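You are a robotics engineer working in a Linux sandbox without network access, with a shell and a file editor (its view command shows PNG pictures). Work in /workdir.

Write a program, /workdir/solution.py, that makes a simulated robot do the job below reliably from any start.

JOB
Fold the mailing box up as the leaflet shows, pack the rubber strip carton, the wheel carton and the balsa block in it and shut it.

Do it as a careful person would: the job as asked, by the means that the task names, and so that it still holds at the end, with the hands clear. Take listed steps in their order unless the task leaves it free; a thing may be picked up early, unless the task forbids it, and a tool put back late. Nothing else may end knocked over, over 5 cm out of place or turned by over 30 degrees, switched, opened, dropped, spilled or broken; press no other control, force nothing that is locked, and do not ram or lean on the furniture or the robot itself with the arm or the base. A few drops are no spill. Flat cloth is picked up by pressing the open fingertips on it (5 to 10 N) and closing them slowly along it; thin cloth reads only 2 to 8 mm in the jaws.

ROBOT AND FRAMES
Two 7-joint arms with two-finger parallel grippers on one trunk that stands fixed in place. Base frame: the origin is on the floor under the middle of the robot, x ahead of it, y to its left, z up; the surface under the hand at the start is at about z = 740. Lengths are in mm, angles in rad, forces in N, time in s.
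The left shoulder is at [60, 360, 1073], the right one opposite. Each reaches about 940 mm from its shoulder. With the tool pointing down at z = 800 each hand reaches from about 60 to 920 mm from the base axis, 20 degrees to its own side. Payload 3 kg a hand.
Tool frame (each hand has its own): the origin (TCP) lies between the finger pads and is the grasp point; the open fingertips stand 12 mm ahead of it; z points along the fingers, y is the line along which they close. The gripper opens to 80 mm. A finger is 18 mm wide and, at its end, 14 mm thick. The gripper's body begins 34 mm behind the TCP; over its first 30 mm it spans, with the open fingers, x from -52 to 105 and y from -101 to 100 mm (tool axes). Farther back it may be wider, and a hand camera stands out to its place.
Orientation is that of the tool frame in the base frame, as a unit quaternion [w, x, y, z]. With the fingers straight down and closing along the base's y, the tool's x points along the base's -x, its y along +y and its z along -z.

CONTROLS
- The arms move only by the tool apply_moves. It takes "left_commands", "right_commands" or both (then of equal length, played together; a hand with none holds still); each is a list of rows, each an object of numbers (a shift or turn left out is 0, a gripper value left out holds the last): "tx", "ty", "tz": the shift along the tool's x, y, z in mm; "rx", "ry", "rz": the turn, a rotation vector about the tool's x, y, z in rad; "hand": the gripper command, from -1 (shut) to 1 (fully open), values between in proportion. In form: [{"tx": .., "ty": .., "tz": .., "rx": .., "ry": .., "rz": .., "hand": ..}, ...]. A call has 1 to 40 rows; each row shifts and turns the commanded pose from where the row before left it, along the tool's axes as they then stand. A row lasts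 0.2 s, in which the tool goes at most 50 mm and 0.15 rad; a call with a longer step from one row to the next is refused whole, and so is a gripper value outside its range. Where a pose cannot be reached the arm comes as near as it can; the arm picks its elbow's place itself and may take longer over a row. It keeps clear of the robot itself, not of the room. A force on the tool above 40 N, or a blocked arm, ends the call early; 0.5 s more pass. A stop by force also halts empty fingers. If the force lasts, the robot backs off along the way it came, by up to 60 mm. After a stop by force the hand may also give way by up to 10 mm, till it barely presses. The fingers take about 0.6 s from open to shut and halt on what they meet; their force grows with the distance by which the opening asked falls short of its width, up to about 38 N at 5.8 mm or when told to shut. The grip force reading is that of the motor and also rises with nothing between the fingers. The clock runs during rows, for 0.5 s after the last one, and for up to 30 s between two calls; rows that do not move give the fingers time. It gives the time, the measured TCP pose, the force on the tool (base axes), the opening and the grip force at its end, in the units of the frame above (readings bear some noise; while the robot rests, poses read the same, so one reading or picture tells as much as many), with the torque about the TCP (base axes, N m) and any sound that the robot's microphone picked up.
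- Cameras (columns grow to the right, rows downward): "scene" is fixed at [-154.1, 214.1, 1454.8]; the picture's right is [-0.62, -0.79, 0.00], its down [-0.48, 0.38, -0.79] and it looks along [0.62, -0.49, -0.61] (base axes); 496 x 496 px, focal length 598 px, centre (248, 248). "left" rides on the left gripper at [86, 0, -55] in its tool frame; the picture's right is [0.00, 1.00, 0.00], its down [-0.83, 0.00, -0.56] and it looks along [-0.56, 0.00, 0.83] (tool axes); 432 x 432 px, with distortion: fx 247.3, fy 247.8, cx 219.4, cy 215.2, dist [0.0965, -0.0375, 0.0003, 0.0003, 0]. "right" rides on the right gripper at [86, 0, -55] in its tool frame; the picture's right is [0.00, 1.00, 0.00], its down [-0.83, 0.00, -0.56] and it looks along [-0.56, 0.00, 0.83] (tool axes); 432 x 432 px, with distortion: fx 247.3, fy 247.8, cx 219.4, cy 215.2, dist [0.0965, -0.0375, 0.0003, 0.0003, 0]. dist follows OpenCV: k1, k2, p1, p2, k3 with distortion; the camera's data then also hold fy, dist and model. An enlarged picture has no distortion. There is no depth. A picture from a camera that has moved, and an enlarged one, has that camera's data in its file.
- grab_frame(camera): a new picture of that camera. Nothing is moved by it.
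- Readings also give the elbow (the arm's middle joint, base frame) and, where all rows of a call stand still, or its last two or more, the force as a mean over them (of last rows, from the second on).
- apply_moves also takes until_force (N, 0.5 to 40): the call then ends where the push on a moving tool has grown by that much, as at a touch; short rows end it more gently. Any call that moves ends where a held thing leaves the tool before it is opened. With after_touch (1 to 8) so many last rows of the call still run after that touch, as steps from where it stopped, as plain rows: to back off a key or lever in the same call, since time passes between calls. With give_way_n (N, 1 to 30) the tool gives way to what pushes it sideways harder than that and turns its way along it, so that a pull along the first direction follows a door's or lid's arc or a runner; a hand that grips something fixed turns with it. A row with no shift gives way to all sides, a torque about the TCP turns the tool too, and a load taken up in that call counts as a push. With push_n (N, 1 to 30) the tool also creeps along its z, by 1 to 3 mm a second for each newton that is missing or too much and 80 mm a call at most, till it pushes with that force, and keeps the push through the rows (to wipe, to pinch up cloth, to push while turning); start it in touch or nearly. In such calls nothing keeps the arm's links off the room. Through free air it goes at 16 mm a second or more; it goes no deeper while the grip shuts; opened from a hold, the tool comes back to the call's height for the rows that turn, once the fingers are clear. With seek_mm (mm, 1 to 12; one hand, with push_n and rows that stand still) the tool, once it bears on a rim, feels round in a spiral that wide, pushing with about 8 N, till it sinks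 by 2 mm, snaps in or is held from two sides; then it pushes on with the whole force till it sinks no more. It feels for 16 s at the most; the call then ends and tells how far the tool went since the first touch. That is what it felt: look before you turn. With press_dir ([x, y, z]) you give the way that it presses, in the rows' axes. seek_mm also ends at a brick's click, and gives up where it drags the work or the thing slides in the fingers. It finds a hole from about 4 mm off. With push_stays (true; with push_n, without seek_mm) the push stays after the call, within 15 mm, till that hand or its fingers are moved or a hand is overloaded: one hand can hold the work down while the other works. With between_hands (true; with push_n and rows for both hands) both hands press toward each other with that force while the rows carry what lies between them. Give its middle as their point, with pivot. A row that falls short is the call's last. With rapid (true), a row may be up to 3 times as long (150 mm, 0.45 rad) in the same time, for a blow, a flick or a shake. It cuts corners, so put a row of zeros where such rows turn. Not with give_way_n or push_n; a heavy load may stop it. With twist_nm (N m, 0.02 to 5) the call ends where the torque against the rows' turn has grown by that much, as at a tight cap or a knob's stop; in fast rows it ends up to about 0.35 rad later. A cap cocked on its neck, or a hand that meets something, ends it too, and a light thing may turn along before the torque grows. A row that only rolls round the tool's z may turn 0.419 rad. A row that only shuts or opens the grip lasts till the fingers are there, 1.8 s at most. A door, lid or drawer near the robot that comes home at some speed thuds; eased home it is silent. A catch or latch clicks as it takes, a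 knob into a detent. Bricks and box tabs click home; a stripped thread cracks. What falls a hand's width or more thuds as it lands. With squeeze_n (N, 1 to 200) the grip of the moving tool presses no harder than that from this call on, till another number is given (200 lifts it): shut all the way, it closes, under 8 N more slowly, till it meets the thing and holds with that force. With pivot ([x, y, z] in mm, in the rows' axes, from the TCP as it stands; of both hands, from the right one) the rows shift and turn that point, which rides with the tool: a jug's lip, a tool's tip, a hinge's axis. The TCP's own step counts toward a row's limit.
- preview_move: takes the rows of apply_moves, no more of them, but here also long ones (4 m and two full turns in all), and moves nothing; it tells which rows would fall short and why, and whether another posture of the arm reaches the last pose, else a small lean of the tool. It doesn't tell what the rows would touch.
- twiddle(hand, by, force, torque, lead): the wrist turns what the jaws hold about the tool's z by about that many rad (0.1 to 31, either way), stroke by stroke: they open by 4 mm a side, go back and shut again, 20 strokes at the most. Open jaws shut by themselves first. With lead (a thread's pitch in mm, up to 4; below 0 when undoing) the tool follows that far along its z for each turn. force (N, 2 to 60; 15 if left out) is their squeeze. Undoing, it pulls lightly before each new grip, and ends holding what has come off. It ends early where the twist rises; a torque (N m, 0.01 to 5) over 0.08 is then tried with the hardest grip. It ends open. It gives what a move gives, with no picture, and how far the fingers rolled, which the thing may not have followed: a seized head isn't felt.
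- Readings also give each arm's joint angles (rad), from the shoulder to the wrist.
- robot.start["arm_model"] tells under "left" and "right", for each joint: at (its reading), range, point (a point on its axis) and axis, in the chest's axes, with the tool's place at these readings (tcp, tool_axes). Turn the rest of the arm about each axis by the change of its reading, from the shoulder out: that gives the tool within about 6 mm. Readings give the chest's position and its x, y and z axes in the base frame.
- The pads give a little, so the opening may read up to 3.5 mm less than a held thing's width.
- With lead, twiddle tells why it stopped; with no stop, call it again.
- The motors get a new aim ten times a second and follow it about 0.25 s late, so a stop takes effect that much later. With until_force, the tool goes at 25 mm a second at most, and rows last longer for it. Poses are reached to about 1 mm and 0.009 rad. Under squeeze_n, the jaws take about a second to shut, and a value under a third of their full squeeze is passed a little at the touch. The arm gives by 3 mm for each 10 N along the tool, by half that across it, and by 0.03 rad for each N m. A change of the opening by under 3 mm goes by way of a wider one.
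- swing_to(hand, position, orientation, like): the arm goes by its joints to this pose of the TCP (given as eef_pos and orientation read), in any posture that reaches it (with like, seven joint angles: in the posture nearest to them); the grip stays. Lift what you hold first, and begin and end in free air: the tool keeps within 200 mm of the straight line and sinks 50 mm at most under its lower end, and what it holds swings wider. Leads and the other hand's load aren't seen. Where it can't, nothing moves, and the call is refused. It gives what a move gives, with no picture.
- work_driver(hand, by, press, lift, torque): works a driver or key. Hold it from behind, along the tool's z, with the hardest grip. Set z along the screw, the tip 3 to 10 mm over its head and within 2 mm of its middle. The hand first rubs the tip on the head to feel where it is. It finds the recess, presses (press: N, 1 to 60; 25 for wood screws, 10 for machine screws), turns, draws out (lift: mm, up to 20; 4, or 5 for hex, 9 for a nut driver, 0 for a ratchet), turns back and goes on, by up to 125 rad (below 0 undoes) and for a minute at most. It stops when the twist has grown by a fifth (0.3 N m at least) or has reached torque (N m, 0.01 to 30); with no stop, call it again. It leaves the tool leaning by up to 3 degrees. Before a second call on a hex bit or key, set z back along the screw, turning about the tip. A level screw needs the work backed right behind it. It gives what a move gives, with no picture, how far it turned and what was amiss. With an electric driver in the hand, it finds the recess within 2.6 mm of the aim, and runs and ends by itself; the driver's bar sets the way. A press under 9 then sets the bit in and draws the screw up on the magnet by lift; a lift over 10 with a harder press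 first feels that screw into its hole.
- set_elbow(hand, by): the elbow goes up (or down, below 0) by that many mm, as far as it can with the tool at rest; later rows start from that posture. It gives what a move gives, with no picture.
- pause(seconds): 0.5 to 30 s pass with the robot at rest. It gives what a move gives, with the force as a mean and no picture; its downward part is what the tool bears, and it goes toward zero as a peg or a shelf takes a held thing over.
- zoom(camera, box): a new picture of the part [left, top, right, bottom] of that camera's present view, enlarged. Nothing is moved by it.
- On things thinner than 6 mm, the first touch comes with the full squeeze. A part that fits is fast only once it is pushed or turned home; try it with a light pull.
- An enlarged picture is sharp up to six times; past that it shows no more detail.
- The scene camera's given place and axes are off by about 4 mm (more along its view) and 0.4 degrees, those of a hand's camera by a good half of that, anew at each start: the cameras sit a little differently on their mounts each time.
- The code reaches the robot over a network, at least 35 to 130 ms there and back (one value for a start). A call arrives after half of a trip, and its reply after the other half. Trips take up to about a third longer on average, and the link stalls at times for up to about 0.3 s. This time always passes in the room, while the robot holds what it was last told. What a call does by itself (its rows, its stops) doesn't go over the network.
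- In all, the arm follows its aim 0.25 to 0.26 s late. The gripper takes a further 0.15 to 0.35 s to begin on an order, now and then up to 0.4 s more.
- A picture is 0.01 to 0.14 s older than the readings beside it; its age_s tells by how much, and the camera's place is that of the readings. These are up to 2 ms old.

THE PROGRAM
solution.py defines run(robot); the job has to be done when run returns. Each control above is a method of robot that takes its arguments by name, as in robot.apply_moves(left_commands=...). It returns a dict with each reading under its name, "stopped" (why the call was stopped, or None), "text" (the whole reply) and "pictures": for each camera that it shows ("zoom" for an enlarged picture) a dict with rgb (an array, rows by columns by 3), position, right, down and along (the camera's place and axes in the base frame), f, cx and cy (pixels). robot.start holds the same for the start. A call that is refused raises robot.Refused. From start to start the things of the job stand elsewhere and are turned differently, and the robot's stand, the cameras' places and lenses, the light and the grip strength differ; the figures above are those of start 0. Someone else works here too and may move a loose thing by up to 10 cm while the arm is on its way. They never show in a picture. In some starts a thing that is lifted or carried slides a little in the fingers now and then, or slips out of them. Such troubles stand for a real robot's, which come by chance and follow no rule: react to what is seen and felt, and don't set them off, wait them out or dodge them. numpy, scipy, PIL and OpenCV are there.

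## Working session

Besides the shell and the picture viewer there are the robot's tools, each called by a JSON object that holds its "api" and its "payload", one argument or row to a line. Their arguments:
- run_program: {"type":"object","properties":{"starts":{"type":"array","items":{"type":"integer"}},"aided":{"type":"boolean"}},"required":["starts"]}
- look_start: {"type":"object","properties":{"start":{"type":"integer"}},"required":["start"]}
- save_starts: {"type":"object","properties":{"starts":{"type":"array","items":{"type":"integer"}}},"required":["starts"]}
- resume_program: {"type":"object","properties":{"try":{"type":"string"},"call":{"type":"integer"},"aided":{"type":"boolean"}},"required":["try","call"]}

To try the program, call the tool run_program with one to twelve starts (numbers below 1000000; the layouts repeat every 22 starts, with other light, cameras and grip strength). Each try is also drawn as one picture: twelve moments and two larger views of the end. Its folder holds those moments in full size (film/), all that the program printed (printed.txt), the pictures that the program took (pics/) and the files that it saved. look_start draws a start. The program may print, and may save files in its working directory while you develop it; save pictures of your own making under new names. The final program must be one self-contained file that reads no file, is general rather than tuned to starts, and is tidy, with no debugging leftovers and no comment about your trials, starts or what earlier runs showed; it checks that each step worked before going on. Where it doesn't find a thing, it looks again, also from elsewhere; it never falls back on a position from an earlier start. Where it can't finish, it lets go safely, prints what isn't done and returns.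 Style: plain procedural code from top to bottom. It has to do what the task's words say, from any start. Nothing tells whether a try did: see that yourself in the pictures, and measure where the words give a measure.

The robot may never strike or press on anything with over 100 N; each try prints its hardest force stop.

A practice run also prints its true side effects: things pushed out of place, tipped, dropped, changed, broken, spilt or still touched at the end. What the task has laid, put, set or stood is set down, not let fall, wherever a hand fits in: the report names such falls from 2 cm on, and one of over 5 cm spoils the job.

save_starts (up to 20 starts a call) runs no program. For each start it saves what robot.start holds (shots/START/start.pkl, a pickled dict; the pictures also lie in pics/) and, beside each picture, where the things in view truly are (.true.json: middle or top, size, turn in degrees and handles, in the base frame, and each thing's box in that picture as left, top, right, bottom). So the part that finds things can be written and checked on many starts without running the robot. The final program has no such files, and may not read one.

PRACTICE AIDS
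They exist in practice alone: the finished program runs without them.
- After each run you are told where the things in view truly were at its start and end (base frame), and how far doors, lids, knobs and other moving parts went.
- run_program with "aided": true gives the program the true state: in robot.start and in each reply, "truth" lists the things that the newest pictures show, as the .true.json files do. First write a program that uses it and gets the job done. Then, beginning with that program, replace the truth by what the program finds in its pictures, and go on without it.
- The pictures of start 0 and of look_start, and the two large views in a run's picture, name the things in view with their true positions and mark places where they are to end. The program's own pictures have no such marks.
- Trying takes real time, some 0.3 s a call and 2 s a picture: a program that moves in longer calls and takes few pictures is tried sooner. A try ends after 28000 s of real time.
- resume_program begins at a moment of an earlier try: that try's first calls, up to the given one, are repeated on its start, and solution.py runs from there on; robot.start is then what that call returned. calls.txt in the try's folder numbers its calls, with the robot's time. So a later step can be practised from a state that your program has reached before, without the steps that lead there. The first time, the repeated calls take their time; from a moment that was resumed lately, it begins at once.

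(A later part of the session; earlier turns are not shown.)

{"api": "resume_program", "payload": {
  "try": "023_start9",
  "call": 58,
  "aided": true
}}

```text
start 9: the program ran to its end; ended at 161 s after 26 calls; force stops 1, the hardest at 40 N; side effects: none; picture: runs/024_start9/film.png
truly, at the start (base frame, mm): mailing box middle [555.0, 170.0, 741.0], turned -6.0 degrees; rubber strip carton middle [435.0, -98.0, 754.0], turned -69.0 degrees; mailing box inside top [555.0, 172.0, 743.0], turned -6.0 degrees; wheel carton middle [573.0, -171.0, 753.0], turned 136.0 degrees; balsa block middle [555.0, -82.0, 752.0], turned 163.0 degrees; mailing box back wall middle [565.0, 271.0, 741.0], turned to -0.0 degrees (shut 90.0, open 0.0); mailing box lid middle [574.0, 367.0, 741.0], turned to 0.0 degrees (shut 90.0, open 0.0); mailing box right back ear middle [683.0, 259.0, 741.0], turned to 0.0 degrees (shut 90.0, open 0.0); mailing box right lid wing middle [683.0, 359.0, 741.0], turned to 0.0 degrees (shut 90.0, open 0.0); mailing box left back ear middle [446.0, 283.0, 741.0], turned to 0.0 degrees (shut 90.0, open 0.0); mailing box left lid wing middle [466.0, 381.0, 741.0], turned to 0.0 degrees (shut 90.0, open 0.0); polishing cloth middle [443.0, -361.0, 754.0], its own corners [[332.0, -288.0, 755.0], [358.0, -375.0, 741.0], [558.0, -382.0, 741.0], [502.0, -273.0, 741.0]], 38% lying open; mailing box lid flap middle [583.0, 459.0, 741.0], turned to 0.0 degrees (shut 90.0, open 0.0); mailing box right side middle [673.0, 158.0, 741.0], turned to 0.0 degrees (shut 90.0, open 0.0); mailing box left side middle [436.0, 182.0, 741.0], turned to 0.0 degrees (shut 90.0, open 0.0); box leaflet middle [827.0, 112.0, 873.0], turned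 -97.0 degrees
truly, at the end (base frame, mm): mailing box middle [489.0, 166.0, 742.0], turned 0.0 degrees; rubber strip carton middle [435.0, -99.0, 754.0], turned -69.0 degrees; mailing box inside top [489.0, 168.0, 743.0], turned 0.0 degrees; wheel carton middle [573.0, -171.0, 753.0], turned 136.0 degrees; balsa block middle [554.0, -85.0, 752.0], turned 169.0 degrees; mailing box inner wall middle [489.0, 25.0, 779.0], turned to -0.7 degrees (shut 90.0, open 0.0); mailing box wall top middle [489.0, 43.0, 762.0], turned to 20.4 degrees (shut 90.0, open 0.0); mailing box front wall middle [489.0, 66.0, 751.0], turned to 23.6 degrees (shut 90.0, open 0.0); mailing box left front ear middle [415.0, 85.0, 770.0], turned to 80.2 degrees (shut 90.0, open 0.0); mailing box right front ear middle [565.0, 85.0, 771.0], turned to 79.7 degrees (shut 90.0, open 0.0); mailing box left side middle [388.0, 166.0, 764.0], turned to 76.9 degrees (shut 90.0, open 0.0); mailing box right side middle [592.0, 166.0, 763.0], turned to 74.6 degrees (shut 90.0, open 0.0); polishing cloth middle [443.0, -361.0, 754.0], its own corners [[332.0, -288.0, 755.0], [358.0, -375.0, 741.0], [558.0, -382.0, 741.0], [502.0, -273.0, 741.0]], 38% lying open; mailing box lid middle [490.0, 364.0, 741.0], turned to 0.0 degrees (shut 90.0, open 0.0); mailing box left back ear middle [412.0, 246.0, 769.0], turned to 81.1 degrees (shut 90.0, open 0.0); mailing box right back ear middle [568.0, 246.0, 770.0], turned to 79.2 degrees (shut 90.0, open 0.0)
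truly, parts that move: mailing box back wall turns from 90 (shut) to 0 (open) degrees: -0 at the start, -0.8 to 0.2 on the way, -0 at the end; mailing box lid turns from 90 (shut) to 0 (open) degrees: 0 at the start, -0.2 to 0.6 on the way, 0 at the end; mailing box right back ear turns from 90 (shut) to 0 (open) degrees: 0 at the start, -1.5 to 140.7 on the way, 79.2 at the end; mailing box right lid wing turns from 90 (shut) to 0 (open) degrees: 0 at the start, 0 to 0.2 on the way, 0.2 at the end; mailing box left back ear turns from 90 (shut) to 0 (open) degrees: 0 at the start, 0 to 142.3 on the way, 81.1 at the end; mailing box left lid wing turns from 90 (shut) to 0 (open) degrees: 0 at the start, 0 to 0.2 on the way, 0.2 at the end; mailing box lid flap turns from 90 (shut) to 0 (open) degrees: 0 at the start, 0 to 0.3 on the way, 0.3 at the end; mailing box right side turns from 90 (shut) to 0 (open) degrees: 0 at the start, 0 to 135.1 on the way, 74.6 at the end
[-3.9  1.1 25. ] w=2.8 
     LS=90 RS=75 LFE=80 LBE=81 RBE=80 box [-2.  0.  1.] yaw 0.0 tilt 0
edge r p=[ -48.1 -186.    12.4] F=[ -0.1 -11.5   4.9] w=0.0 
edge off by 1.0
up r p=[ -48.5 -168.7   59.6] F=[ 1.3 -7.2  2.1] w=0.0 
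     LS=90 LFE=80 RFE=81 LBE=81 RBE=80 FW=14 WT=19 IW=14 box [-1.  1.  1.] yaw 0.0 tilt 0
 l p=[-97.7  33.9  34.5] F=[-4.6  6.2 21.5] w=2.8 
    rest LS=90 LFE=80 RFE=81 LBE=81 RBE=80 WT=3 IW=-1 box [-1.  1.  1.] yaw 0.0 tilt 0
  stopped: stopped in row 5 (right hand): the force on the tool passed its limit at 40 N (the readings are from after the stop); the commanded pose is now the measured one
edge r p=[ -47.9 -187.7   12.6] F=[ 0.3 -0.2  1.6] w=13.6 
50 r p=[ -50.1 -146.7   76.2] F=[ 0.9 -3.6  0.3] w=0.0 
     LS=89 LFE=81 RFE=81 LBE=81 RBE=80 FW=20 WT=39 IW=14 box [-1.  2.  1.] yaw 0.0 tilt 0
90 r p=[-10.8 -88.2  96.6] F=[-4.6 -4.   3.8] w=0.8 
     LS=89 RS=75 LFE=86 RFE=80 LBE=81 RBE=80 FW=51 WT=47 IW=12 box [ 6. 20.  2.] yaw 10.0 tilt 0
-55 r p=[  4.7 -63.8  94.1] F=[-0.6  0.4 -0.6] w=0.1 
     LS=90 RS=75 LFE=83 RFE=80 LBE=81 RBE=79 FW=24 WT=20 IW=-1 box [0. 1. 1.] yaw 0.0 tilt 0
  #  t 145.3 swivel [15, 35] gap 46
-12 r p=[ 24.  -47.3  70.5] F=[ 0.1  0.4 -0.4] w=0.1 
     LS=90 RS=75 LFE=83 RFE=80 LBE=81 RBE=79 FW=24 WT=20 IW=-1 box [0. 1. 2.] yaw 0.0 tilt 0
  #  t 146.7 swivel [15, 36] gap 32
28 r p=[ 23.8 -42.9  49.4] F=[-0.2 -0.2  0.7] w=0.1 
     LS=90 RS=75 LFE=83 RFE=80 LBE=81 RBE=79 FW=24 WT=20 IW=-1 box [-1.  1.  2.] yaw 0.0 tilt 0
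  #  t 147.9 swivel [15, 36] gap 25
60 r p=[ 25.1 -49.1  33.8] F=[-0.6 -0.3 -0.2] w=0.1 
     LS=90 RS=75 LFE=83 RFE=80 LBE=81 RBE=79 FW=24 WT=20 IW=-1 box [-1.  1.  2.] yaw 0.0 tilt 0
  #  t 148.8 swivel [15, 36] gap 29
90 r p=[ 24.  -64.6  28.3] F=[-0.3 -0.2  0.4] w=0.1 
     LS=90 RS=75 LFE=83 RFE=80 LBE=81 RBE=79 FW=24 WT=20 IW=-1 box [-1.  1.  1.] yaw 0.0 tilt 0
  #  t 149.8 swivel [15, 36] gap 41
5 r p=[ 24.8 -67.8  28.3] F=[ 0.3 -0.8  0. ] w=0.1 
     LS=90 RS=75 LFE=83 RFE=80 LBE=81 RBE=79 FW=24 WT=20 IW=-1 box [-1.  1.  2.] yaw 0.0 tilt 0
8 r p=[ 25.1 -70.8  28.2] F=[-0.1 -0.4  0.1] w=0.1 
     LS=90 RS=75 LFE=83 RFE=80 LBE=81 RBE=79 FW=24 WT=20 IW=-1 box [-1.  1.  2.] yaw 0.0 tilt 0
    rest LS=90 RS=75 LFE=83 RFE=80 LBE=81 RBE=79 FW=24 WT=20 IW=-1 box [0. 1. 1.] yaw 0.0 tilt 0
    free LS=77 RS=75 LFE=80 RFE=80 LBE=81 RBE=79 FW=24 WT=20 IW=-1 box [-1.  1.  2.] yaw 0.0 tilt 0
16 things
     LS=77 RS=75 LFE=80 RFE=80 LBE=81 RBE=79 FW=24 WT=20 IW=-1 box [0. 0. 2.] yaw 0.0 tilt 0
```

```bash
cat /workdir/runs/024*/printed.txt | head -18
```

```text
pinch l p=[-105.8   32.8   35.2] F=[ 0.7 -0.5  1.9] w=2.8 
     LS=90 RS=75 LFE=80 LBE=81 RBE=80 box [-2.5 -0.3  1. ] yaw -2.0 tilt 0
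    moved LS=90 RS=75 LFE=80 LBE=81 RBE=80 box [-2.  0.  2.] yaw 0.0 tilt 0
down l p=[-98.   32.9  35.1] F=[-3.9  1.1 25. ] w=2.8 
     LS=90 RS=75 LFE=80 LBE=81 RBE=80 box [-2.  0.  1.] yaw 0.0 tilt 0
edge r p=[ -48.1 -186.    12.4] F=[ -0.1 -11.5   4.9] w=0.0 
edge off by 1.0
up r p=[ -48.5 -168.7   59.6] F=[ 1.3 -7.2  2.1] w=0.0 
     LS=90 LFE=80 RFE=81 LBE=81 RBE=80 FW=14 WT=19 IW=14 box [-1.  1.  1.] yaw 0.0 tilt 0
 l p=[-97.7  33.9  34.5] F=[-4.6  6.2 21.5] w=2.8 
    rest LS=90 LFE=80 RFE=81 LBE=81 RBE=80 WT=3 IW=-1 box [-1.  1.  1.] yaw 0.0 tilt 0
  stopped: stopped in row 5 (right hand): the force on the tool passed its limit at 40 N (the readings are from after the stop); the commanded pose is now the measured one
edge r p=[ -47.9 -187.7   12.6] F=[ 0.3 -0.2  1.6] w=13.6 
50 r p=[ -50.1 -146.7   76.2] F=[ 0.9 -3.6  0.3] w=0.0 
     LS=89 LFE=81 RFE=81 LBE=81 RBE=80 FW=20 WT=39 IW=14 box [-1.  2.  1.] yaw 0.0 tilt 0
90 r p=[-10.8 -88.2  96.6] F=[-4.6 -4.   3.8] w=0.8 
     LS=89 RS=75 LFE=86 RFE=80 LBE=81 RBE=80 FW=51 WT=47 IW=12 box [ 6. 20.  2.] yaw 10.0 tilt 0
-55 r p=[  4.7 -63.8  94.1] F=[-0.6  0.4 -0.6] w=0.1 
```

```bash
cd /workdir; ls; ls dev runs; cat dev/mk; cat dev/lib0.py
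```

```text
dev
pics
runs
shots
solution.py
start0
dev:
arm.py
body.py
e1.py
e10.py
e11.py
e2.py
e3.py
e4.py
e5.py
e6.py
e7.py
e8.py
e9.py
kin.py
lib0.py
lib1.py
mk
mont.py

runs:
003_start16
004_start9
005_start9
006_start9
007_start9
008_start9
009_start9
010_start9
011_start9
012_start9
013_start9
014_start9
015_start9
016_start9
017_start9
018_start9
019_start9
020_start9
021_start11
021_start9
022_start9
023_start9
024_start9
#!/bin/sh
cat "$@" > /workdir/solution.py
import numpy as np, json, cv2
from scipy.spatial.transform import Rotation as Rot
from PIL import Image
np.set_printoptions(precision=1, suppress=True, linewidth=160)
G = {}
def rv(v): return Rot.from_rotvec(v).as_matrix()
def Rz(d): return rv([0,0,np.radians(d)])
def Rx(d): return rv([np.radians(d),0,0])
def Ry(d): return rv([0,np.radians(d),0])
def V(*a): return np.array(a,float)
DOWN = np.diag([-1.,1,-1])
def note(r):
    G['last']=r
    if 'left_eef_pos' in r or 'right_eef_pos' in r: G['r'] = {**G.get('r',{}), **r}
    if r.get('truth'):
        for t in r['truth']: G.setdefault('T',{})[t['name'].replace('mailing box ','')] = t
    return r
def meas(h):
    r=G['r']; q=r[h+'_orientation']
    return np.array(r[h+'_eef_pos'],float), Rot.from_quat([q[1],q[2],q[3],q[0]]).as_matrix()
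def force(h): return np.array(G['r'][h+'_ft_force'],float)
def init(robot):
    G.clear(); G['robot']=robot; note(robot.start)
    if 'left_eef_pos' not in robot.start or 'right_eef_pos' not in robot.start: note(robot.pause(seconds=0.5))
    G['cmd']={h:meas(h) for h in ('left','right')}
def rows_between(a,b,n):
    out=[]; w=Rot.from_matrix(a[1].T@b[1]).as_rotvec()/n; R=a[1]; d=(b[0]-a[0])/n
    for i in range(n):
        t=R.T@d; out.append(dict(tx=float(t[0]),ty=float(t[1]),tz=float(t[2]),rx=float(w[0]),ry=float(w[1]),rz=float(w[2]))); R=R@rv(w)
    return out
def nsteps(a,b,step,turn):
    return max(1,int(np.ceil(max(np.linalg.norm(b[0]-a[0])/step, np.linalg.norm(Rot.from_matrix(a[1].T@b[1]).as_rotvec())/turn))))
def move(step=45,turn=0.14,grip=None,tail=0,**kw):
    """left=[(p,R),...], right=[...] in the base frame"""
    paths={h:kw.pop(h) for h in ('left','right') if h in kw}
    paths={h:([p] if isinstance(p,tuple) else p) for h,p in paths.items()}
    cur={h:G['cmd'][h] for h in paths}; rows={h:[] for h in paths}
    for i in range(max(len(p) for p in paths.values())):
        tg={h:p[min(i,len(p)-1)] for h,p in paths.items()}
        n=max(nsteps(cur[h],tg[h],step,turn) for h in paths)
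        for h in paths: rows[h]+=rows_between(cur[h],tg[h],n); cur[h]=tg[h]
    for h in paths:
        rows[h]+=[dict(tx=0.0) for _ in range(tail)]
        if grip is not None:
            g=grip.get(h) if isinstance(grip,dict) else grip
            if g is not None: rows[h][0]['hand']=float(g/40-1)
    N=len(next(iter(rows.values())))
    for i in range(0,N,40):
        r=note(G['robot'].apply_moves(**{h+'_commands':rows[h][i:i+40] for h in rows},**kw))
        short=[h for h in paths if h+' hand out of reach' in r['text']]
        if short:
            G['short']=[l for l in r['text'].split('\n') if 'hand out of reach' in l]
            if not G.get('quiet'): print('  short:',G['short'])
            for h in paths: G['cmd'][h]=meas(h) if h in short else cur[h]
            return r
        if r['stopped']:
            if not kw.get('until_force'): print('  stopped:',r['stopped'])
            for h in paths: G['cmd'][h]=meas(h)
            return r
    for h in paths: G['cmd'][h]=cur[h]
    return r
def grip(h,w,**kw):
    return note(G['robot'].apply_moves(**{h+'_commands':[dict(hand=float(w/40-1))]},**kw))
def frame(c): return note(G['robot'].grab_frame(camera=c))['pictures'][c]
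def zoom(c,b): return note(G['robot'].zoom(camera=c,box=[int(x) for x in b]))['pictures']['zoom']
def true_box():
    b=G['T']['mailing box']; a=b['yaw']
    G['B']=(V(b['centre'][0],b['centre'][1],740),Rz(a)); return G['B']
def W(p,R=None):
    o,Q=G['B']
    return o+Q@np.array(p,float) if R is None else (o+Q@np.array(p,float),Q@R)
def inbox(p):
    o,Q=G['B']; return Q.T@(np.array(p,float)-o)
def project(pic,P):
    d=np.asarray(P,float)-pic['position']; z=d@pic['along']; x=d@pic['right']/z; y=d@pic['down']/z
    if pic.get('dist') is not None:
        k1,k2,p1,p2,k3=pic['dist']; r2=x*x+y*y; s=1+k1*r2+k2*r2**2+k3*r2**3
        x,y=x*s+2*p1*x*y+p2*(r2+2*x*x), y*s+p1*(r2+2*y*y)+2*p2*x*y
    return np.stack([pic['cx']+pic['f']*x,pic['cy']+pic.get('fy',pic['f'])*y],-1)
def st(h,tag=''):
    p,R=meas(h); r=G['r']
    e=G['B'][1].T@(p-G['cmd'][h][0]); ea=np.degrees(Rot.from_matrix(R@G['cmd'][h][1].T).as_rotvec())
    print(f"{tag} {h[0]} p={inbox(p)} F={G['B'][1].T@force(h)} w={r[h+'_grip_width']}", r.get("sound",""))
SHORT={'left side':'LS','right side':'RS','left front ear':'LFE','right front ear':'RFE','left back ear':'LBE','right back ear':'RBE','front wall':'FW','wall top':'WT','inner wall':'IW','back wall':'BW','lid':'LID','left lid wing':'LW','right lid wing':'RW','lid flap':'FL'}
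def ang(tag=''):
    T={t['name'].replace('mailing box ',''):t for t in G['last'].get('truth',[])}
    s=' '.join(f"{SHORT[k]}={T[k]['now']:.0f}" for k in SHORT if k in T and abs(T[k]["now"])>0.6)
    b=T.get('mailing box')
    print('   ',tag,s, (f"box {inbox(b['centre'])} yaw {b['yaw']} tilt {b['tilt']}" if b else ''))
def touch_down(h,f=3,depth=15,**kw):
    p,R=G['cmd'][h]; return move(**{h:(p-V(0,0,depth),R)},step=2,until_force=f,**kw)
def hold(h,f=15):
    R=G['cmd'][h][1]
    r=note(G['robot'].apply_moves(**{h+'_commands':[dict(tx=0)]*5},push_n=f,push_stays=True,press_dir=[float(x) for x in R.T@V(0,0,-1)]))
    G['cmd'][h]=(meas(h)[0]-V(0,0,f/3.3),R); return r
def fold_pose(o,u,side,phi,pt,w=0.0,ref='mid'):
    """tool pose in a crease's frame: o on the crease at table level, u outward, camera toward side*(z x u); pt=(u,z) of the reference point"""
    z=V(0,0,1); f=np.radians(phi)
    a=np.sin(f)*u-np.cos(f)*z; b=np.cos(f)*u+np.sin(f)*z
    x=side*np.cross(z,u); R=np.column_stack([x,np.cross(a,x),a])
    p=o+pt[0]*u+pt[1]*z-12.3*a
    if ref=='inner': p=p+b*w/2
    if ref=='outer': p=p-b*w/2
    return W(p,R)
def look(h,cam,target,up=(0,0,1),flip=False):
    """pose that puts the hand camera at cam looking at target (box frame)"""
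    al=np.array(target,float)-cam; al/=np.linalg.norm(al)
    dn=np.array(up,float); dn=dn-al*(dn@al); dn/=np.linalg.norm(dn)
    rt=np.cross(dn,al)
    C=np.column_stack([[0,1,0],[-.827,0,-.562],[-.562,0,.827]])
    R=Rot.from_matrix(np.column_stack([rt,dn,al])@C.T).as_matrix()
    return W(np.array(cam)-R@V(86,0,-55),R)
def watch(c,P,half=60):
    pic=G.get('pic_'+c)
    if c!='scene':
        p,R=meas(c); pic=dict(position=p+R@V(86,0,-55),right=R@V(0,1,0),down=R@V(-.827,0,-.562),along=R@V(-.562,0,.827),f=247.3,cx=219.4,cy=215.2); n=432
    else: pic=G['robot'].start['pictures']['scene']; n=496
    u,v=np.clip(project(pic,W(P)),half,n-half); return zoom(c,[u-half,v-half,u+half,v+half])
def tilt_of(h,u):
    a=meas(h)[1][:,2]; return np.degrees(np.arcsin(a@(G['B'][1]@u)))
def rebox():
    T={t['name']:t for t in G['last'].get('truth',[])}
    if 'mailing box' not in T: print('NO BOX'); return
    b=T['mailing box']; c=V(*b['centre'][:2]); a=np.radians(b['yaw'])
    if 'mailing box lid' in T and abs(T['mailing box lid']['now'])<5 and abs(T.get('mailing box back wall',{'now':0})['now'])<5:
        v=V(*T['mailing box lid']['centre'][:2])-c; a=np.arctan2(v[1],v[0])-np.pi/2
    G['B']=(V(c[0],c[1],740),Rz(np.degrees(a)))
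def grab_hold(h,xy,R,w=0,f=22):
    """press a fingertip pair on the card"""
    low=12.3*abs(R[2,2])+9*abs(R[2,0])+3
    move(**{h:W((xy[0],xy[1],low+40),R)},grip=w); move(**{h:W((xy[0],xy[1],low+4),R)})
    move(**{h:W((xy[0],xy[1],low-2),R)},step=1.5); hold(h,f)
def lift_edge(h,o,u,side,L,w=0,pen=6.5,top=65,show=False):
    P=lambda *a,**k: fold_pose(o,u,side,*a,**k)
    off=13.3 if w==0 else -w/2
    move(**{h:P(0,(L+off+5,50))},grip=w); move(**{h:P(0,(L+off+5,4))})
    move(**{h:[P(0,(L+off+5,-0.7)),P(0,(L+off-pen+2,-0.7))]},step=1.6)
    if show: st(h,'edge')
    def at(a):
        t=np.radians(a); return P(0,(L*np.cos(t)+off-np.interp(a,[0,15,40,60],[pen,pen,3,1]),L*np.sin(t)-np.interp(a,[0,20,45,65],[0.7,0.7,7,18])))
    for A in ([(0,3,6,10),(15,20,25),(35,45),(55,top)] if show else [(0,3,6,10,15,20,25,35,45,55,top)]):
        move(**{h:[at(a) for a in A]},step=4)
        if show: st(h,A[-1]); ang()
    move(**{h:P(0,(L+off+3,26))},step=20); move(**{h:P(0,(L+off+3,70))}); ang('lifted')
```

```bash
cd /workdir/dev; cat arm.py; cat lib1.py; cat e8.py; cat e11.py
```

```text
import numpy as np
from scipy.spatial.transform import Rotation as Rot
SIDE={'left':1,'right':-1}
DH=[(0,0,0),(0,0,-90),(0,316,90),(82.5,0,90),(-82.5,384,-90),(0,0,90),(88,0,90)]
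LOW=np.array([-2.86,-1.72,-2.86,0.1,-2.86,-0.57,-3.64]); HIGH=np.array([2.86,1.72,2.86,3.03,2.86,3.12,2.07])
SGN=np.array([1,1,1,-1,1,-1,1.])
BALLS=np.array([(2,0,0,-60,58),(2,0,0,-110,60),(2,82,60,0,56),(2,82,20,0,56),
(3,0,0,20,56),(3,0,0,60,56),(3,-82,100,0,58),(3,-82,60,0,56),
(4,0,30,0,52),(4,0,80,0,50),(4,0,0,-220,56),(4,0,45,-180,45),(4,0,75,-135,34),(4,0,85,-90,33),(4,0,90,-50,34),(4,0,-10,0,52),
(5,88,36,0,46),(5,88,0,0,46),(5,88,-20,0,45),(5,44,0,0,48),(6,0,0,75,46)]
+[(7,0,y,z,25) for y in (-81,-49,-16,16,49,81) for z in (-58,-80)]+[(7,-38,0,-60,19),(7,-38,0,-76,19),(7,86,0,-58,22),(7,60,0,-72,14),(7,38,0,-85,14),(7,0,0,0,16),(7,0,0,-22,22)],float)
def links(h,q):
    """frames of the seven links and the tool; the left arm is the right one's mirror image"""
    T=np.eye(4); T[:3,3]=(60,-360,1073); out=[]
    for (a,d,al),t in zip(DH,q*SGN+[0,0,0,0,0,np.pi,0]):
        ca,sa,c,s=(al==0)*1.,al/90,np.cos(t),np.sin(t)
        T=T@np.array([[c,-s,0,a],[s*ca,c*ca,-sa,-d*sa],[s*sa,c*sa,ca,d*ca],[0,0,0,1]]); out.append(T)
    out.append(T@np.array([[-1,0,0,0],[0,-1,0,0],[0,0,1,207.],[0,0,0,1]])); out=np.array(out)
    if h=='left': out[:,1,:]*=-1; out[7,:3,1]*=-1
    return out
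def balls(h,q):
    F=links(h,q)[BALLS[:,0].astype(int)]
    return np.c_[np.einsum('nij,nj->ni',F[:,:3,:3],BALLS[:,1:4])+F[:,:3,3],BALLS[:,4]]
def gap(a,b): return (np.linalg.norm(a[:,None,:3]-b[None,:,:3],axis=2)-a[:,None,3]-b[None,:,3]).min()
def rotvec(M):
    w=np.array([M[2,1]-M[1,2],M[0,2]-M[2,0],M[1,0]-M[0,1]])/2; s=np.linalg.norm(w)
    return w if s<1e-9 else w/s*np.arctan2(s,(np.trace(M)-1)/2)
def swivel(h,F):
    s,e,w=F[0,:3,3],F[3,:3,3],F[5,:3,3]; a=(w-s)/np.linalg.norm(w-s)
    out=np.cross([0,0,1],a)*SIDE[h]; out/=np.linalg.norm(out); up=np.cross(a,out)*SIDE[h]
    return np.degrees(np.arctan2((e-s)@out,(e-s)@up))
def ik(h,q,pose,sw=None,n=60):
    q=np.array(q,float)
    for i in range(n):
        F=links(h,q); e=np.r_[(pose[0]-F[7,:3,3])/1000,rotvec(pose[1]@F[7,:3,:3].T)]
        ds=0 if sw is None else np.radians(sw-swivel(h,F))
        err=np.linalg.norm(e[:3])*1000+np.linalg.norm(e[3:])*200
        if err<0.5 and abs(ds)<0.02: break
        A=F[:7,:3,2]*SGN[:,None]*-SIDE[h]
        J=np.r_[np.cross(A,F[7,:3,3]-F[:7,:3,3]).T/1000,A.T]
        k=min(1,0.05/max(np.linalg.norm(e[:3]),1e-9),0.2/max(np.linalg.norm(e[3:]),1e-9))
        P=J.T@np.linalg.inv(J@J.T+1e-4*np.eye(6)); dq=P@(e*k)
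        if sw is not None:
            a=F[5,:3,3]-F[0,:3,3]; a/=np.linalg.norm(a); r=F[3,:3,3]-F[0,:3,3]; t=np.cross(a,r)*-SIDE[h]
            g=np.r_[np.cross(A[:3],r)@t/(t@t),0,0,0,0]; nl=g-P@J@g
            dq+=nl*np.clip(ds,-0.15,0.15)/max(g@nl,0.02)
        q=np.clip(q+dq,LOW,HIGH)
    return q,err
S=lambda a:np.sin(np.radians(a)); C=lambda a:np.cos(np.radians(a))
TIP=12.3
def wait(s): return note(G['robot'].pause(seconds=s))
def tipat(x,y,z,R):
    """TCP pose whose fingertip middle is at x,y,z (box frame)"""
    return W(V(x,y,z)-TIP*R[:,2],R)
def lowest(R,w=0): return 9*abs(R[2,0])+(13.3+w/2)*abs(R[2,1])
def press(h,x,y,R,f=26,z=3,w=0):
    z0=z+lowest(R,w)
    move(**{h:[tipat(x,y,z0+60,R),tipat(x,y,z0+5,R)]},grip=w)
    move(**{h:[tipat(x,y,z0-1,R),tipat(x,y,z0-f/3.2,R)]},step=2.2); st(h,'press')
def rise(h,dz=60):
    p,R=G['cmd'][h]; move(**{h:[(p+V(0,0,12),R),(p+V(0,0,dz),R)]})
def edge_pose(o,u,R,uu,z):
    """fingertips upright, their face toward the crease at uu from it"""
    off=13.3*abs(R[:,1]@u)+9*abs(R[:,0]@u)
    p=o+u*(uu+off); return tipat(p[0],p[1],z,R)
def fold_path(o,u,R,L,A):
    out=[]
    for a in A:
        if a<=90: out.append(edge_pose(o,u,R,L*C(a)+1.5*S(a)-np.interp(a,[0,40,60,90],[6,6,3,2]),max(-0.5,L*S(a)-np.interp(a,[0,8,40,60,90],[0,6.5,7,10,11]))))
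        else:
            r=L-11; out.append(edge_pose(o,u,R,r*C(a)-0.5*S(a),1.5+r*S(a)+0.5*C(a)))
    return out
def lift(h,o,u,R,L,top=58):
    P=lambda uu,z: edge_pose(o,u,R,uu,z)
    move(**{h:[P(L+6,70),P(L+6,4)]},grip=0)
    move(**{h:[P(L+5,-1),P(L-6,-1)]},step=2); st(h,'edge')
    move(**{h:[P(L*C(a)-8.5,L*S(a)-1) for a in (0,4,8,14,20,26,32)]},step=6); st(h,'up'); ang()
    move(**{h:[P(L+6,L*S(32)),P(L+8,4)]},step=12)
    move(**{h:[P(L+6,-0.5),P(L-4,-0.5)]},step=3.5); ang('rest')
    move(**{h:fold_path(o,u,R,L,[a for a in (8,14,20,26,32,40,48,58,70,82,95,110,122,134) if a<top]+[top])},step=8); st(h,'top'); ang()
    move(**{h:[P(L+4,L*S(min(top,90))-6),P(L+4,75)]},step=25); ang('rest')
def crease(h,o,u,R,L,top=137,stay=5):
    P=lambda uu,z: edge_pose(o,u,R,uu,z)
    move(**{h:[P(L+8,70),P(L+8,6)]})
    move(**{h:fold_path(o,u,R,L,(18,30,42,56,72,90,106,122,top))},step=14); st(h,'top'); ang()
    wait(stay)
    move(**{h:fold_path(o,u,R,L,(115,90,65))+[P(L*C(65)+5,80)]},step=30); ang('rest')
def ear(h,s,e,R,sig=80,top=138,stay=4):
    up=V(s*C(sig),0,S(sig)); n=V(-s*S(sig),0,C(sig)); y=V(0,e,0)
    def at(a,gap=0,dz=0):
        d=y*C(a)+n*S(a); m=y*S(a)-n*C(a); m[2]=0; m/=np.linalg.norm(m)
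        p=V(96.5*s,75.6*e,1.5)+43*up+33*d
        off=V(0,0,0)+13.3*R[:,1]*np.clip(3*(R[:,1]@m),-1,1)+9*R[:,0]*np.clip(3*(R[:,0]@m),-1,1)
        q=p+off+m*(1.5+gap); return tipat(q[0],q[1],p[2]-16+dz,R)
    move(**{h:[at(0,8,50),at(0,8)]})
    move(**{h:[at(a) for a in (0,20,40,60,80,100,120,top)]},step=22); st(h,'ear'); ang()
    wait(stay)
    move(**{h:[at(a) for a in (110,85,62)]+[at(62,0,50)]},step=40); ang('rest')
def drag(dx,dy,dyaw):
    R=Rz(-90)@DOWN; Q=Rz(90)@DOWN
    pl=lambda z:tipat(0,200,z,R); pr=lambda z:tipat(0,-50,z,Q)
    move(left=pl(120),right=pr(120),grip=0); move(left=pl(8),right=pr(8)); move(left=pl(0.5),right=pr(0.5),step=2)
    st('left'); st('right')
    o,M=G['B']; L=[];Rr=[]
    for t in np.linspace(0,1,9)[1:]:
        G['B']=(o+t*V(dx,dy,0),Rz(t*dyaw)@M); L.append(pl(0.5)); Rr.append(pr(0.5))
    move(left=L,right=Rr,step=20); st('left'); st('right'); ang()
    move(left=pl(100),right=pr(100))
def overview(h='left'):
    R=Rz(-90 if h=='left' else 90)@DOWN
    move(**{h:W((0,-40 if h=='right' else 200,330),Rx(-10 if h=='left' else -25)@R)}); frame(h); rebox(); print(len(G['last']['truth']),'things'); ang()
Q0=np.array([-1.33,0.47,1.51,2.56,-0.77,0.7,-0.77])
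def lean(az,t): return Rz(az-90)@Rx(-t)@Rz(-90)@DOWN
def face(az): return Rz(az-180)@DOWN
def joints(h): return np.array(G['r'][h+'_joint angles'])
def swing(h,pose,sw=45):
    q,err=ik(h,Q0,pose,sw,150); x=Rot.from_matrix(pose[1]).as_quat(); t=G['r']['t']
    r=note(G['robot'].swing_to(hand=h,position=pose[0].tolist(),orientation=[x[3],x[0],x[1],x[2]],like=q.tolist())); G['cmd'][h]=pose
    print('swing',h,round(err,1),'took',round(r['t']-t,1),r['stopped'],joints(h)-q)
def state(tag=''):
    print('  #',tag,'t',G['r']['t'],'swivel',[round(swivel(h,links(h,joints(h)))) for h in SIDE],'gap',round(gap(balls('left',joints('left')),balls('right',joints('right')))))
def relocate(h,x,y,yaw,s=-1,at=0):
    R=face(-90 if h=='right' else 90)
    move(**{h:[tipat(101*s,at,80,R)]},grip=45); move(**{h:tipat(101*s,at,18,R)}); grip(h,0); st(h,'pinch'); ang()
    G['B']=(W((4.5*s,0,0)),G['B'][1])
    o,M=G['B']; a=np.degrees(np.arctan2(M[1,0],M[0,0])); P=[]
    for t in np.linspace(0,1,5)[1:]:
        G['B']=(o+t*(V(x,y,740)-o),Rz(a+t*(yaw-a))); P.append(tipat(96.5*s,at,18,R))
    move(**{h:P},step=25,turn=0.08); ang('moved'); grip(h,45); move(**{h:tipat(96.5*s,at,80,R)}); ang('let go')
def press(h,x,y,R,f=26,z=3,w=0):
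    z0=z+lowest(R,w)
    move(**{h:[tipat(x,y,z0+60,R),tipat(x,y,z0+4,R)]},grip=w)
    move(**{h:[tipat(x,y,z0-1,R),tipat(x,y,z0-f/3.3,R)]},step=2.2)
    if force(h)[2]<f-3:
        p=G['cmd'][h][0]; move(**{h:(p-V(0,0,min(5,(f-force(h)[2])/3)),R)},step=2.2)
    st(h,'press')
def fold_up(h,o,u,R,L,top=137,stay=5):
    P=lambda uu,z: edge_pose(o,u,R,uu,z)
    move(**{h:[P(L+6,70),P(L+6,4)]},grip=0)
    move(**{h:[P(L+5,-1),P(L-4,-1)]},step=2); st(h,'edge')
    e=(inbox(meas(h)[0])-o)@u-13.3-L; f=(G['B'][1].T@force(h))@u
    print('edge off by',round(e,1),'f',round(f,1)); o=o+u*e
    move(**{h:[P(L*C(a)-8.5,L*S(a)-1) for a in (0,4,8,14,20,26,32)]},step=6); st(h,'up'); ang()
    move(**{h:[P(L+4,L*S(32)),P(L+6,4)]},step=12)
    move(**{h:[P(L+4,-0.5),P(L-5,-0.5)]},step=3.5); ang('rest')
    o=o-u*3
    move(**{h:fold_path(o,u,R,L,[a for a in (8,14,20,26,32,40,48,58,70,82,95,110,122,134) if a<top-3]+[top])},step=10); st(h,'top'); ang()
    if stay: wait(stay)
    move(**{h:fold_path(o,u,R,L,[a for a in (115,90,65) if a<top])+[P(L*C(45)+5,L*S(45)),P(L*C(45)+5,80)]},step=30); ang('rest')
def take_wall(h,s,y,R,sig=75):
    x=s*(96.5+25*C(sig))
    move(**{h:[tipat(x,y,85,R)]},grip=45); move(**{h:tipat(x,y,23,R)}); grip(h,0); st(h,'pinch')
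    G['B']=(W((x-96.5*s,0,0)),G['B'][1])
def carry(h,s,y,R,X,Y,yaw,z=23):
    o,M=G['B']; a=np.degrees(np.arctan2(M[1,0],M[0,0])); P=[]
    for t in np.linspace(0,1,5)[1:]:
        G['B']=(o+t*(V(X,Y,740)-o),Rz(a+t*(yaw-a))); P.append(tipat(96.5*s,y,z,R))
    move(**{h:P},step=25,turn=0.08); ang('moved')
def roll_pose(x,R,psi,r,push=2):
    c=V(np.interp(psi,[-90,0,90],[-79,-74.3,-72.3]),np.interp(psi,[-90,0,90],[50,51.2,46.5]))
    p=c+r*V(C(psi),-S(psi))+(1.5-push)*V(S(psi),C(psi))
    return tipat(x,p[0]+9*np.sign(psi),p[1],R)
def run(robot):
    init(robot); G['B']=(V(555,170,740),Rz(-5.6))
    RL=lean(90,25); RR=face(-90)
    swing('right',tipat(-160,-120,120,RR)); swing('left',W((0,200,330),Rx(-25)@face(90)))
    frame('left'); state()
    press('left',55,45,Ry(-14)@RL); state()
    fold_up('right',V(-96.5,-50,0),V(-1,0,0),RR,45); rebox(); state()
    rise('left'); move(left=tipat(0,160,120,RL)); relocate('right',490,120,0); state()
    move(right=tipat(160,-55,80,RR),grip=0)
    press('left',-55,45,Ry(14)@RL); state()
    fold_up('right',V(96.5,-50,0),V(1,0,0),RR,45); rebox(); state()
    rise('left'); press('left',0,250,RL); rebox()
    for s,e in ((1,1),(-1,1),(-1,-1),(1,-1)): ear('right',s,e,RR); state()
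    rise('left'); move(right=W((-60,-200,150),RR)); overview()
def run(robot):
    init(robot); frame('left'); rebox()
    RH=lean(90,15); RR=face(-90); h='right'
    take_wall('left',-1,30,RH); ang()
    carry('left',-1,30,RH,490,165,0)
    move(left=tipat(-96.5,30,16.5,RH),step=2.5); st('left','down'); ang()
    o=V(-50,-79,0); u=V(0,-1,0); L=97
    P=lambda uu,z: edge_pose(o,u,RR,uu,z)
    move(**{h:[P(L+8,70),P(L+8,4)]},grip=0)
    move(**{h:[P(L+7,-1),P(L-4,-1)]},step=2); st(h,'edge')
    e=(inbox(meas(h)[0])-o)@u-9-L; print('edge off by',e); L+=e
    move(**{h:[P(L*C(a)-7.5,L*S(a)-1) for a in (0,2,5,10,15,20,25,30)]},step=7); st(h,'up'); ang(); st('left')
    move(**{h:[P(L+2,L*S(30)),P(L+6,4)]},step=15); ang('rest')
    move(**{h:[P(L+4,-0.5),P(L-4,-0.5)]},step=3.5); st(h,'edge')
    Q=lambda a:edge_pose(o+V(np.interp(a,[50,90],[0,40]),0,0),u,RR,L*C(a)-np.interp(a,[0,35,60,90],[5,6,4,0]),max(-0.5,L*S(a)-np.interp(a,[0,4,35,60,90],[0,7,8,12,13])))
    move(**{h:[Q(a) for a in (4,10,20,30,40,50)]},step=12); st(h,'50'); ang()
    move(**{h:[Q(a) for a in (60,75,90)]},step=15); st(h,'90'); ang()
    for A in (((-75,37,-5),(-55,38,5)),((-35,39,15),(-12,39,25)),((10,23,25),(28,25,25)),((45,28,25),(60,30,25)),((75,30,25),(90,30,25))):
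        move(**{h:[roll_pose(x,RR,psi,r) for psi,r,x in A]},step=10); st(h,A[-1][0]); ang(); state()
    for push in (5,8):
        move(**{h:roll_pose(25,RR,90,30,push)},step=2); st(h,push); ang()
    move(**{h:[roll_pose(25,RR,90,30,-8),tipat(25,-45,90,RR)]},step=15); ang('rest')
    move(right=W((-30,-230,150),RR)); grip('left',45); rise('left',100); ang('free'); overview()
```

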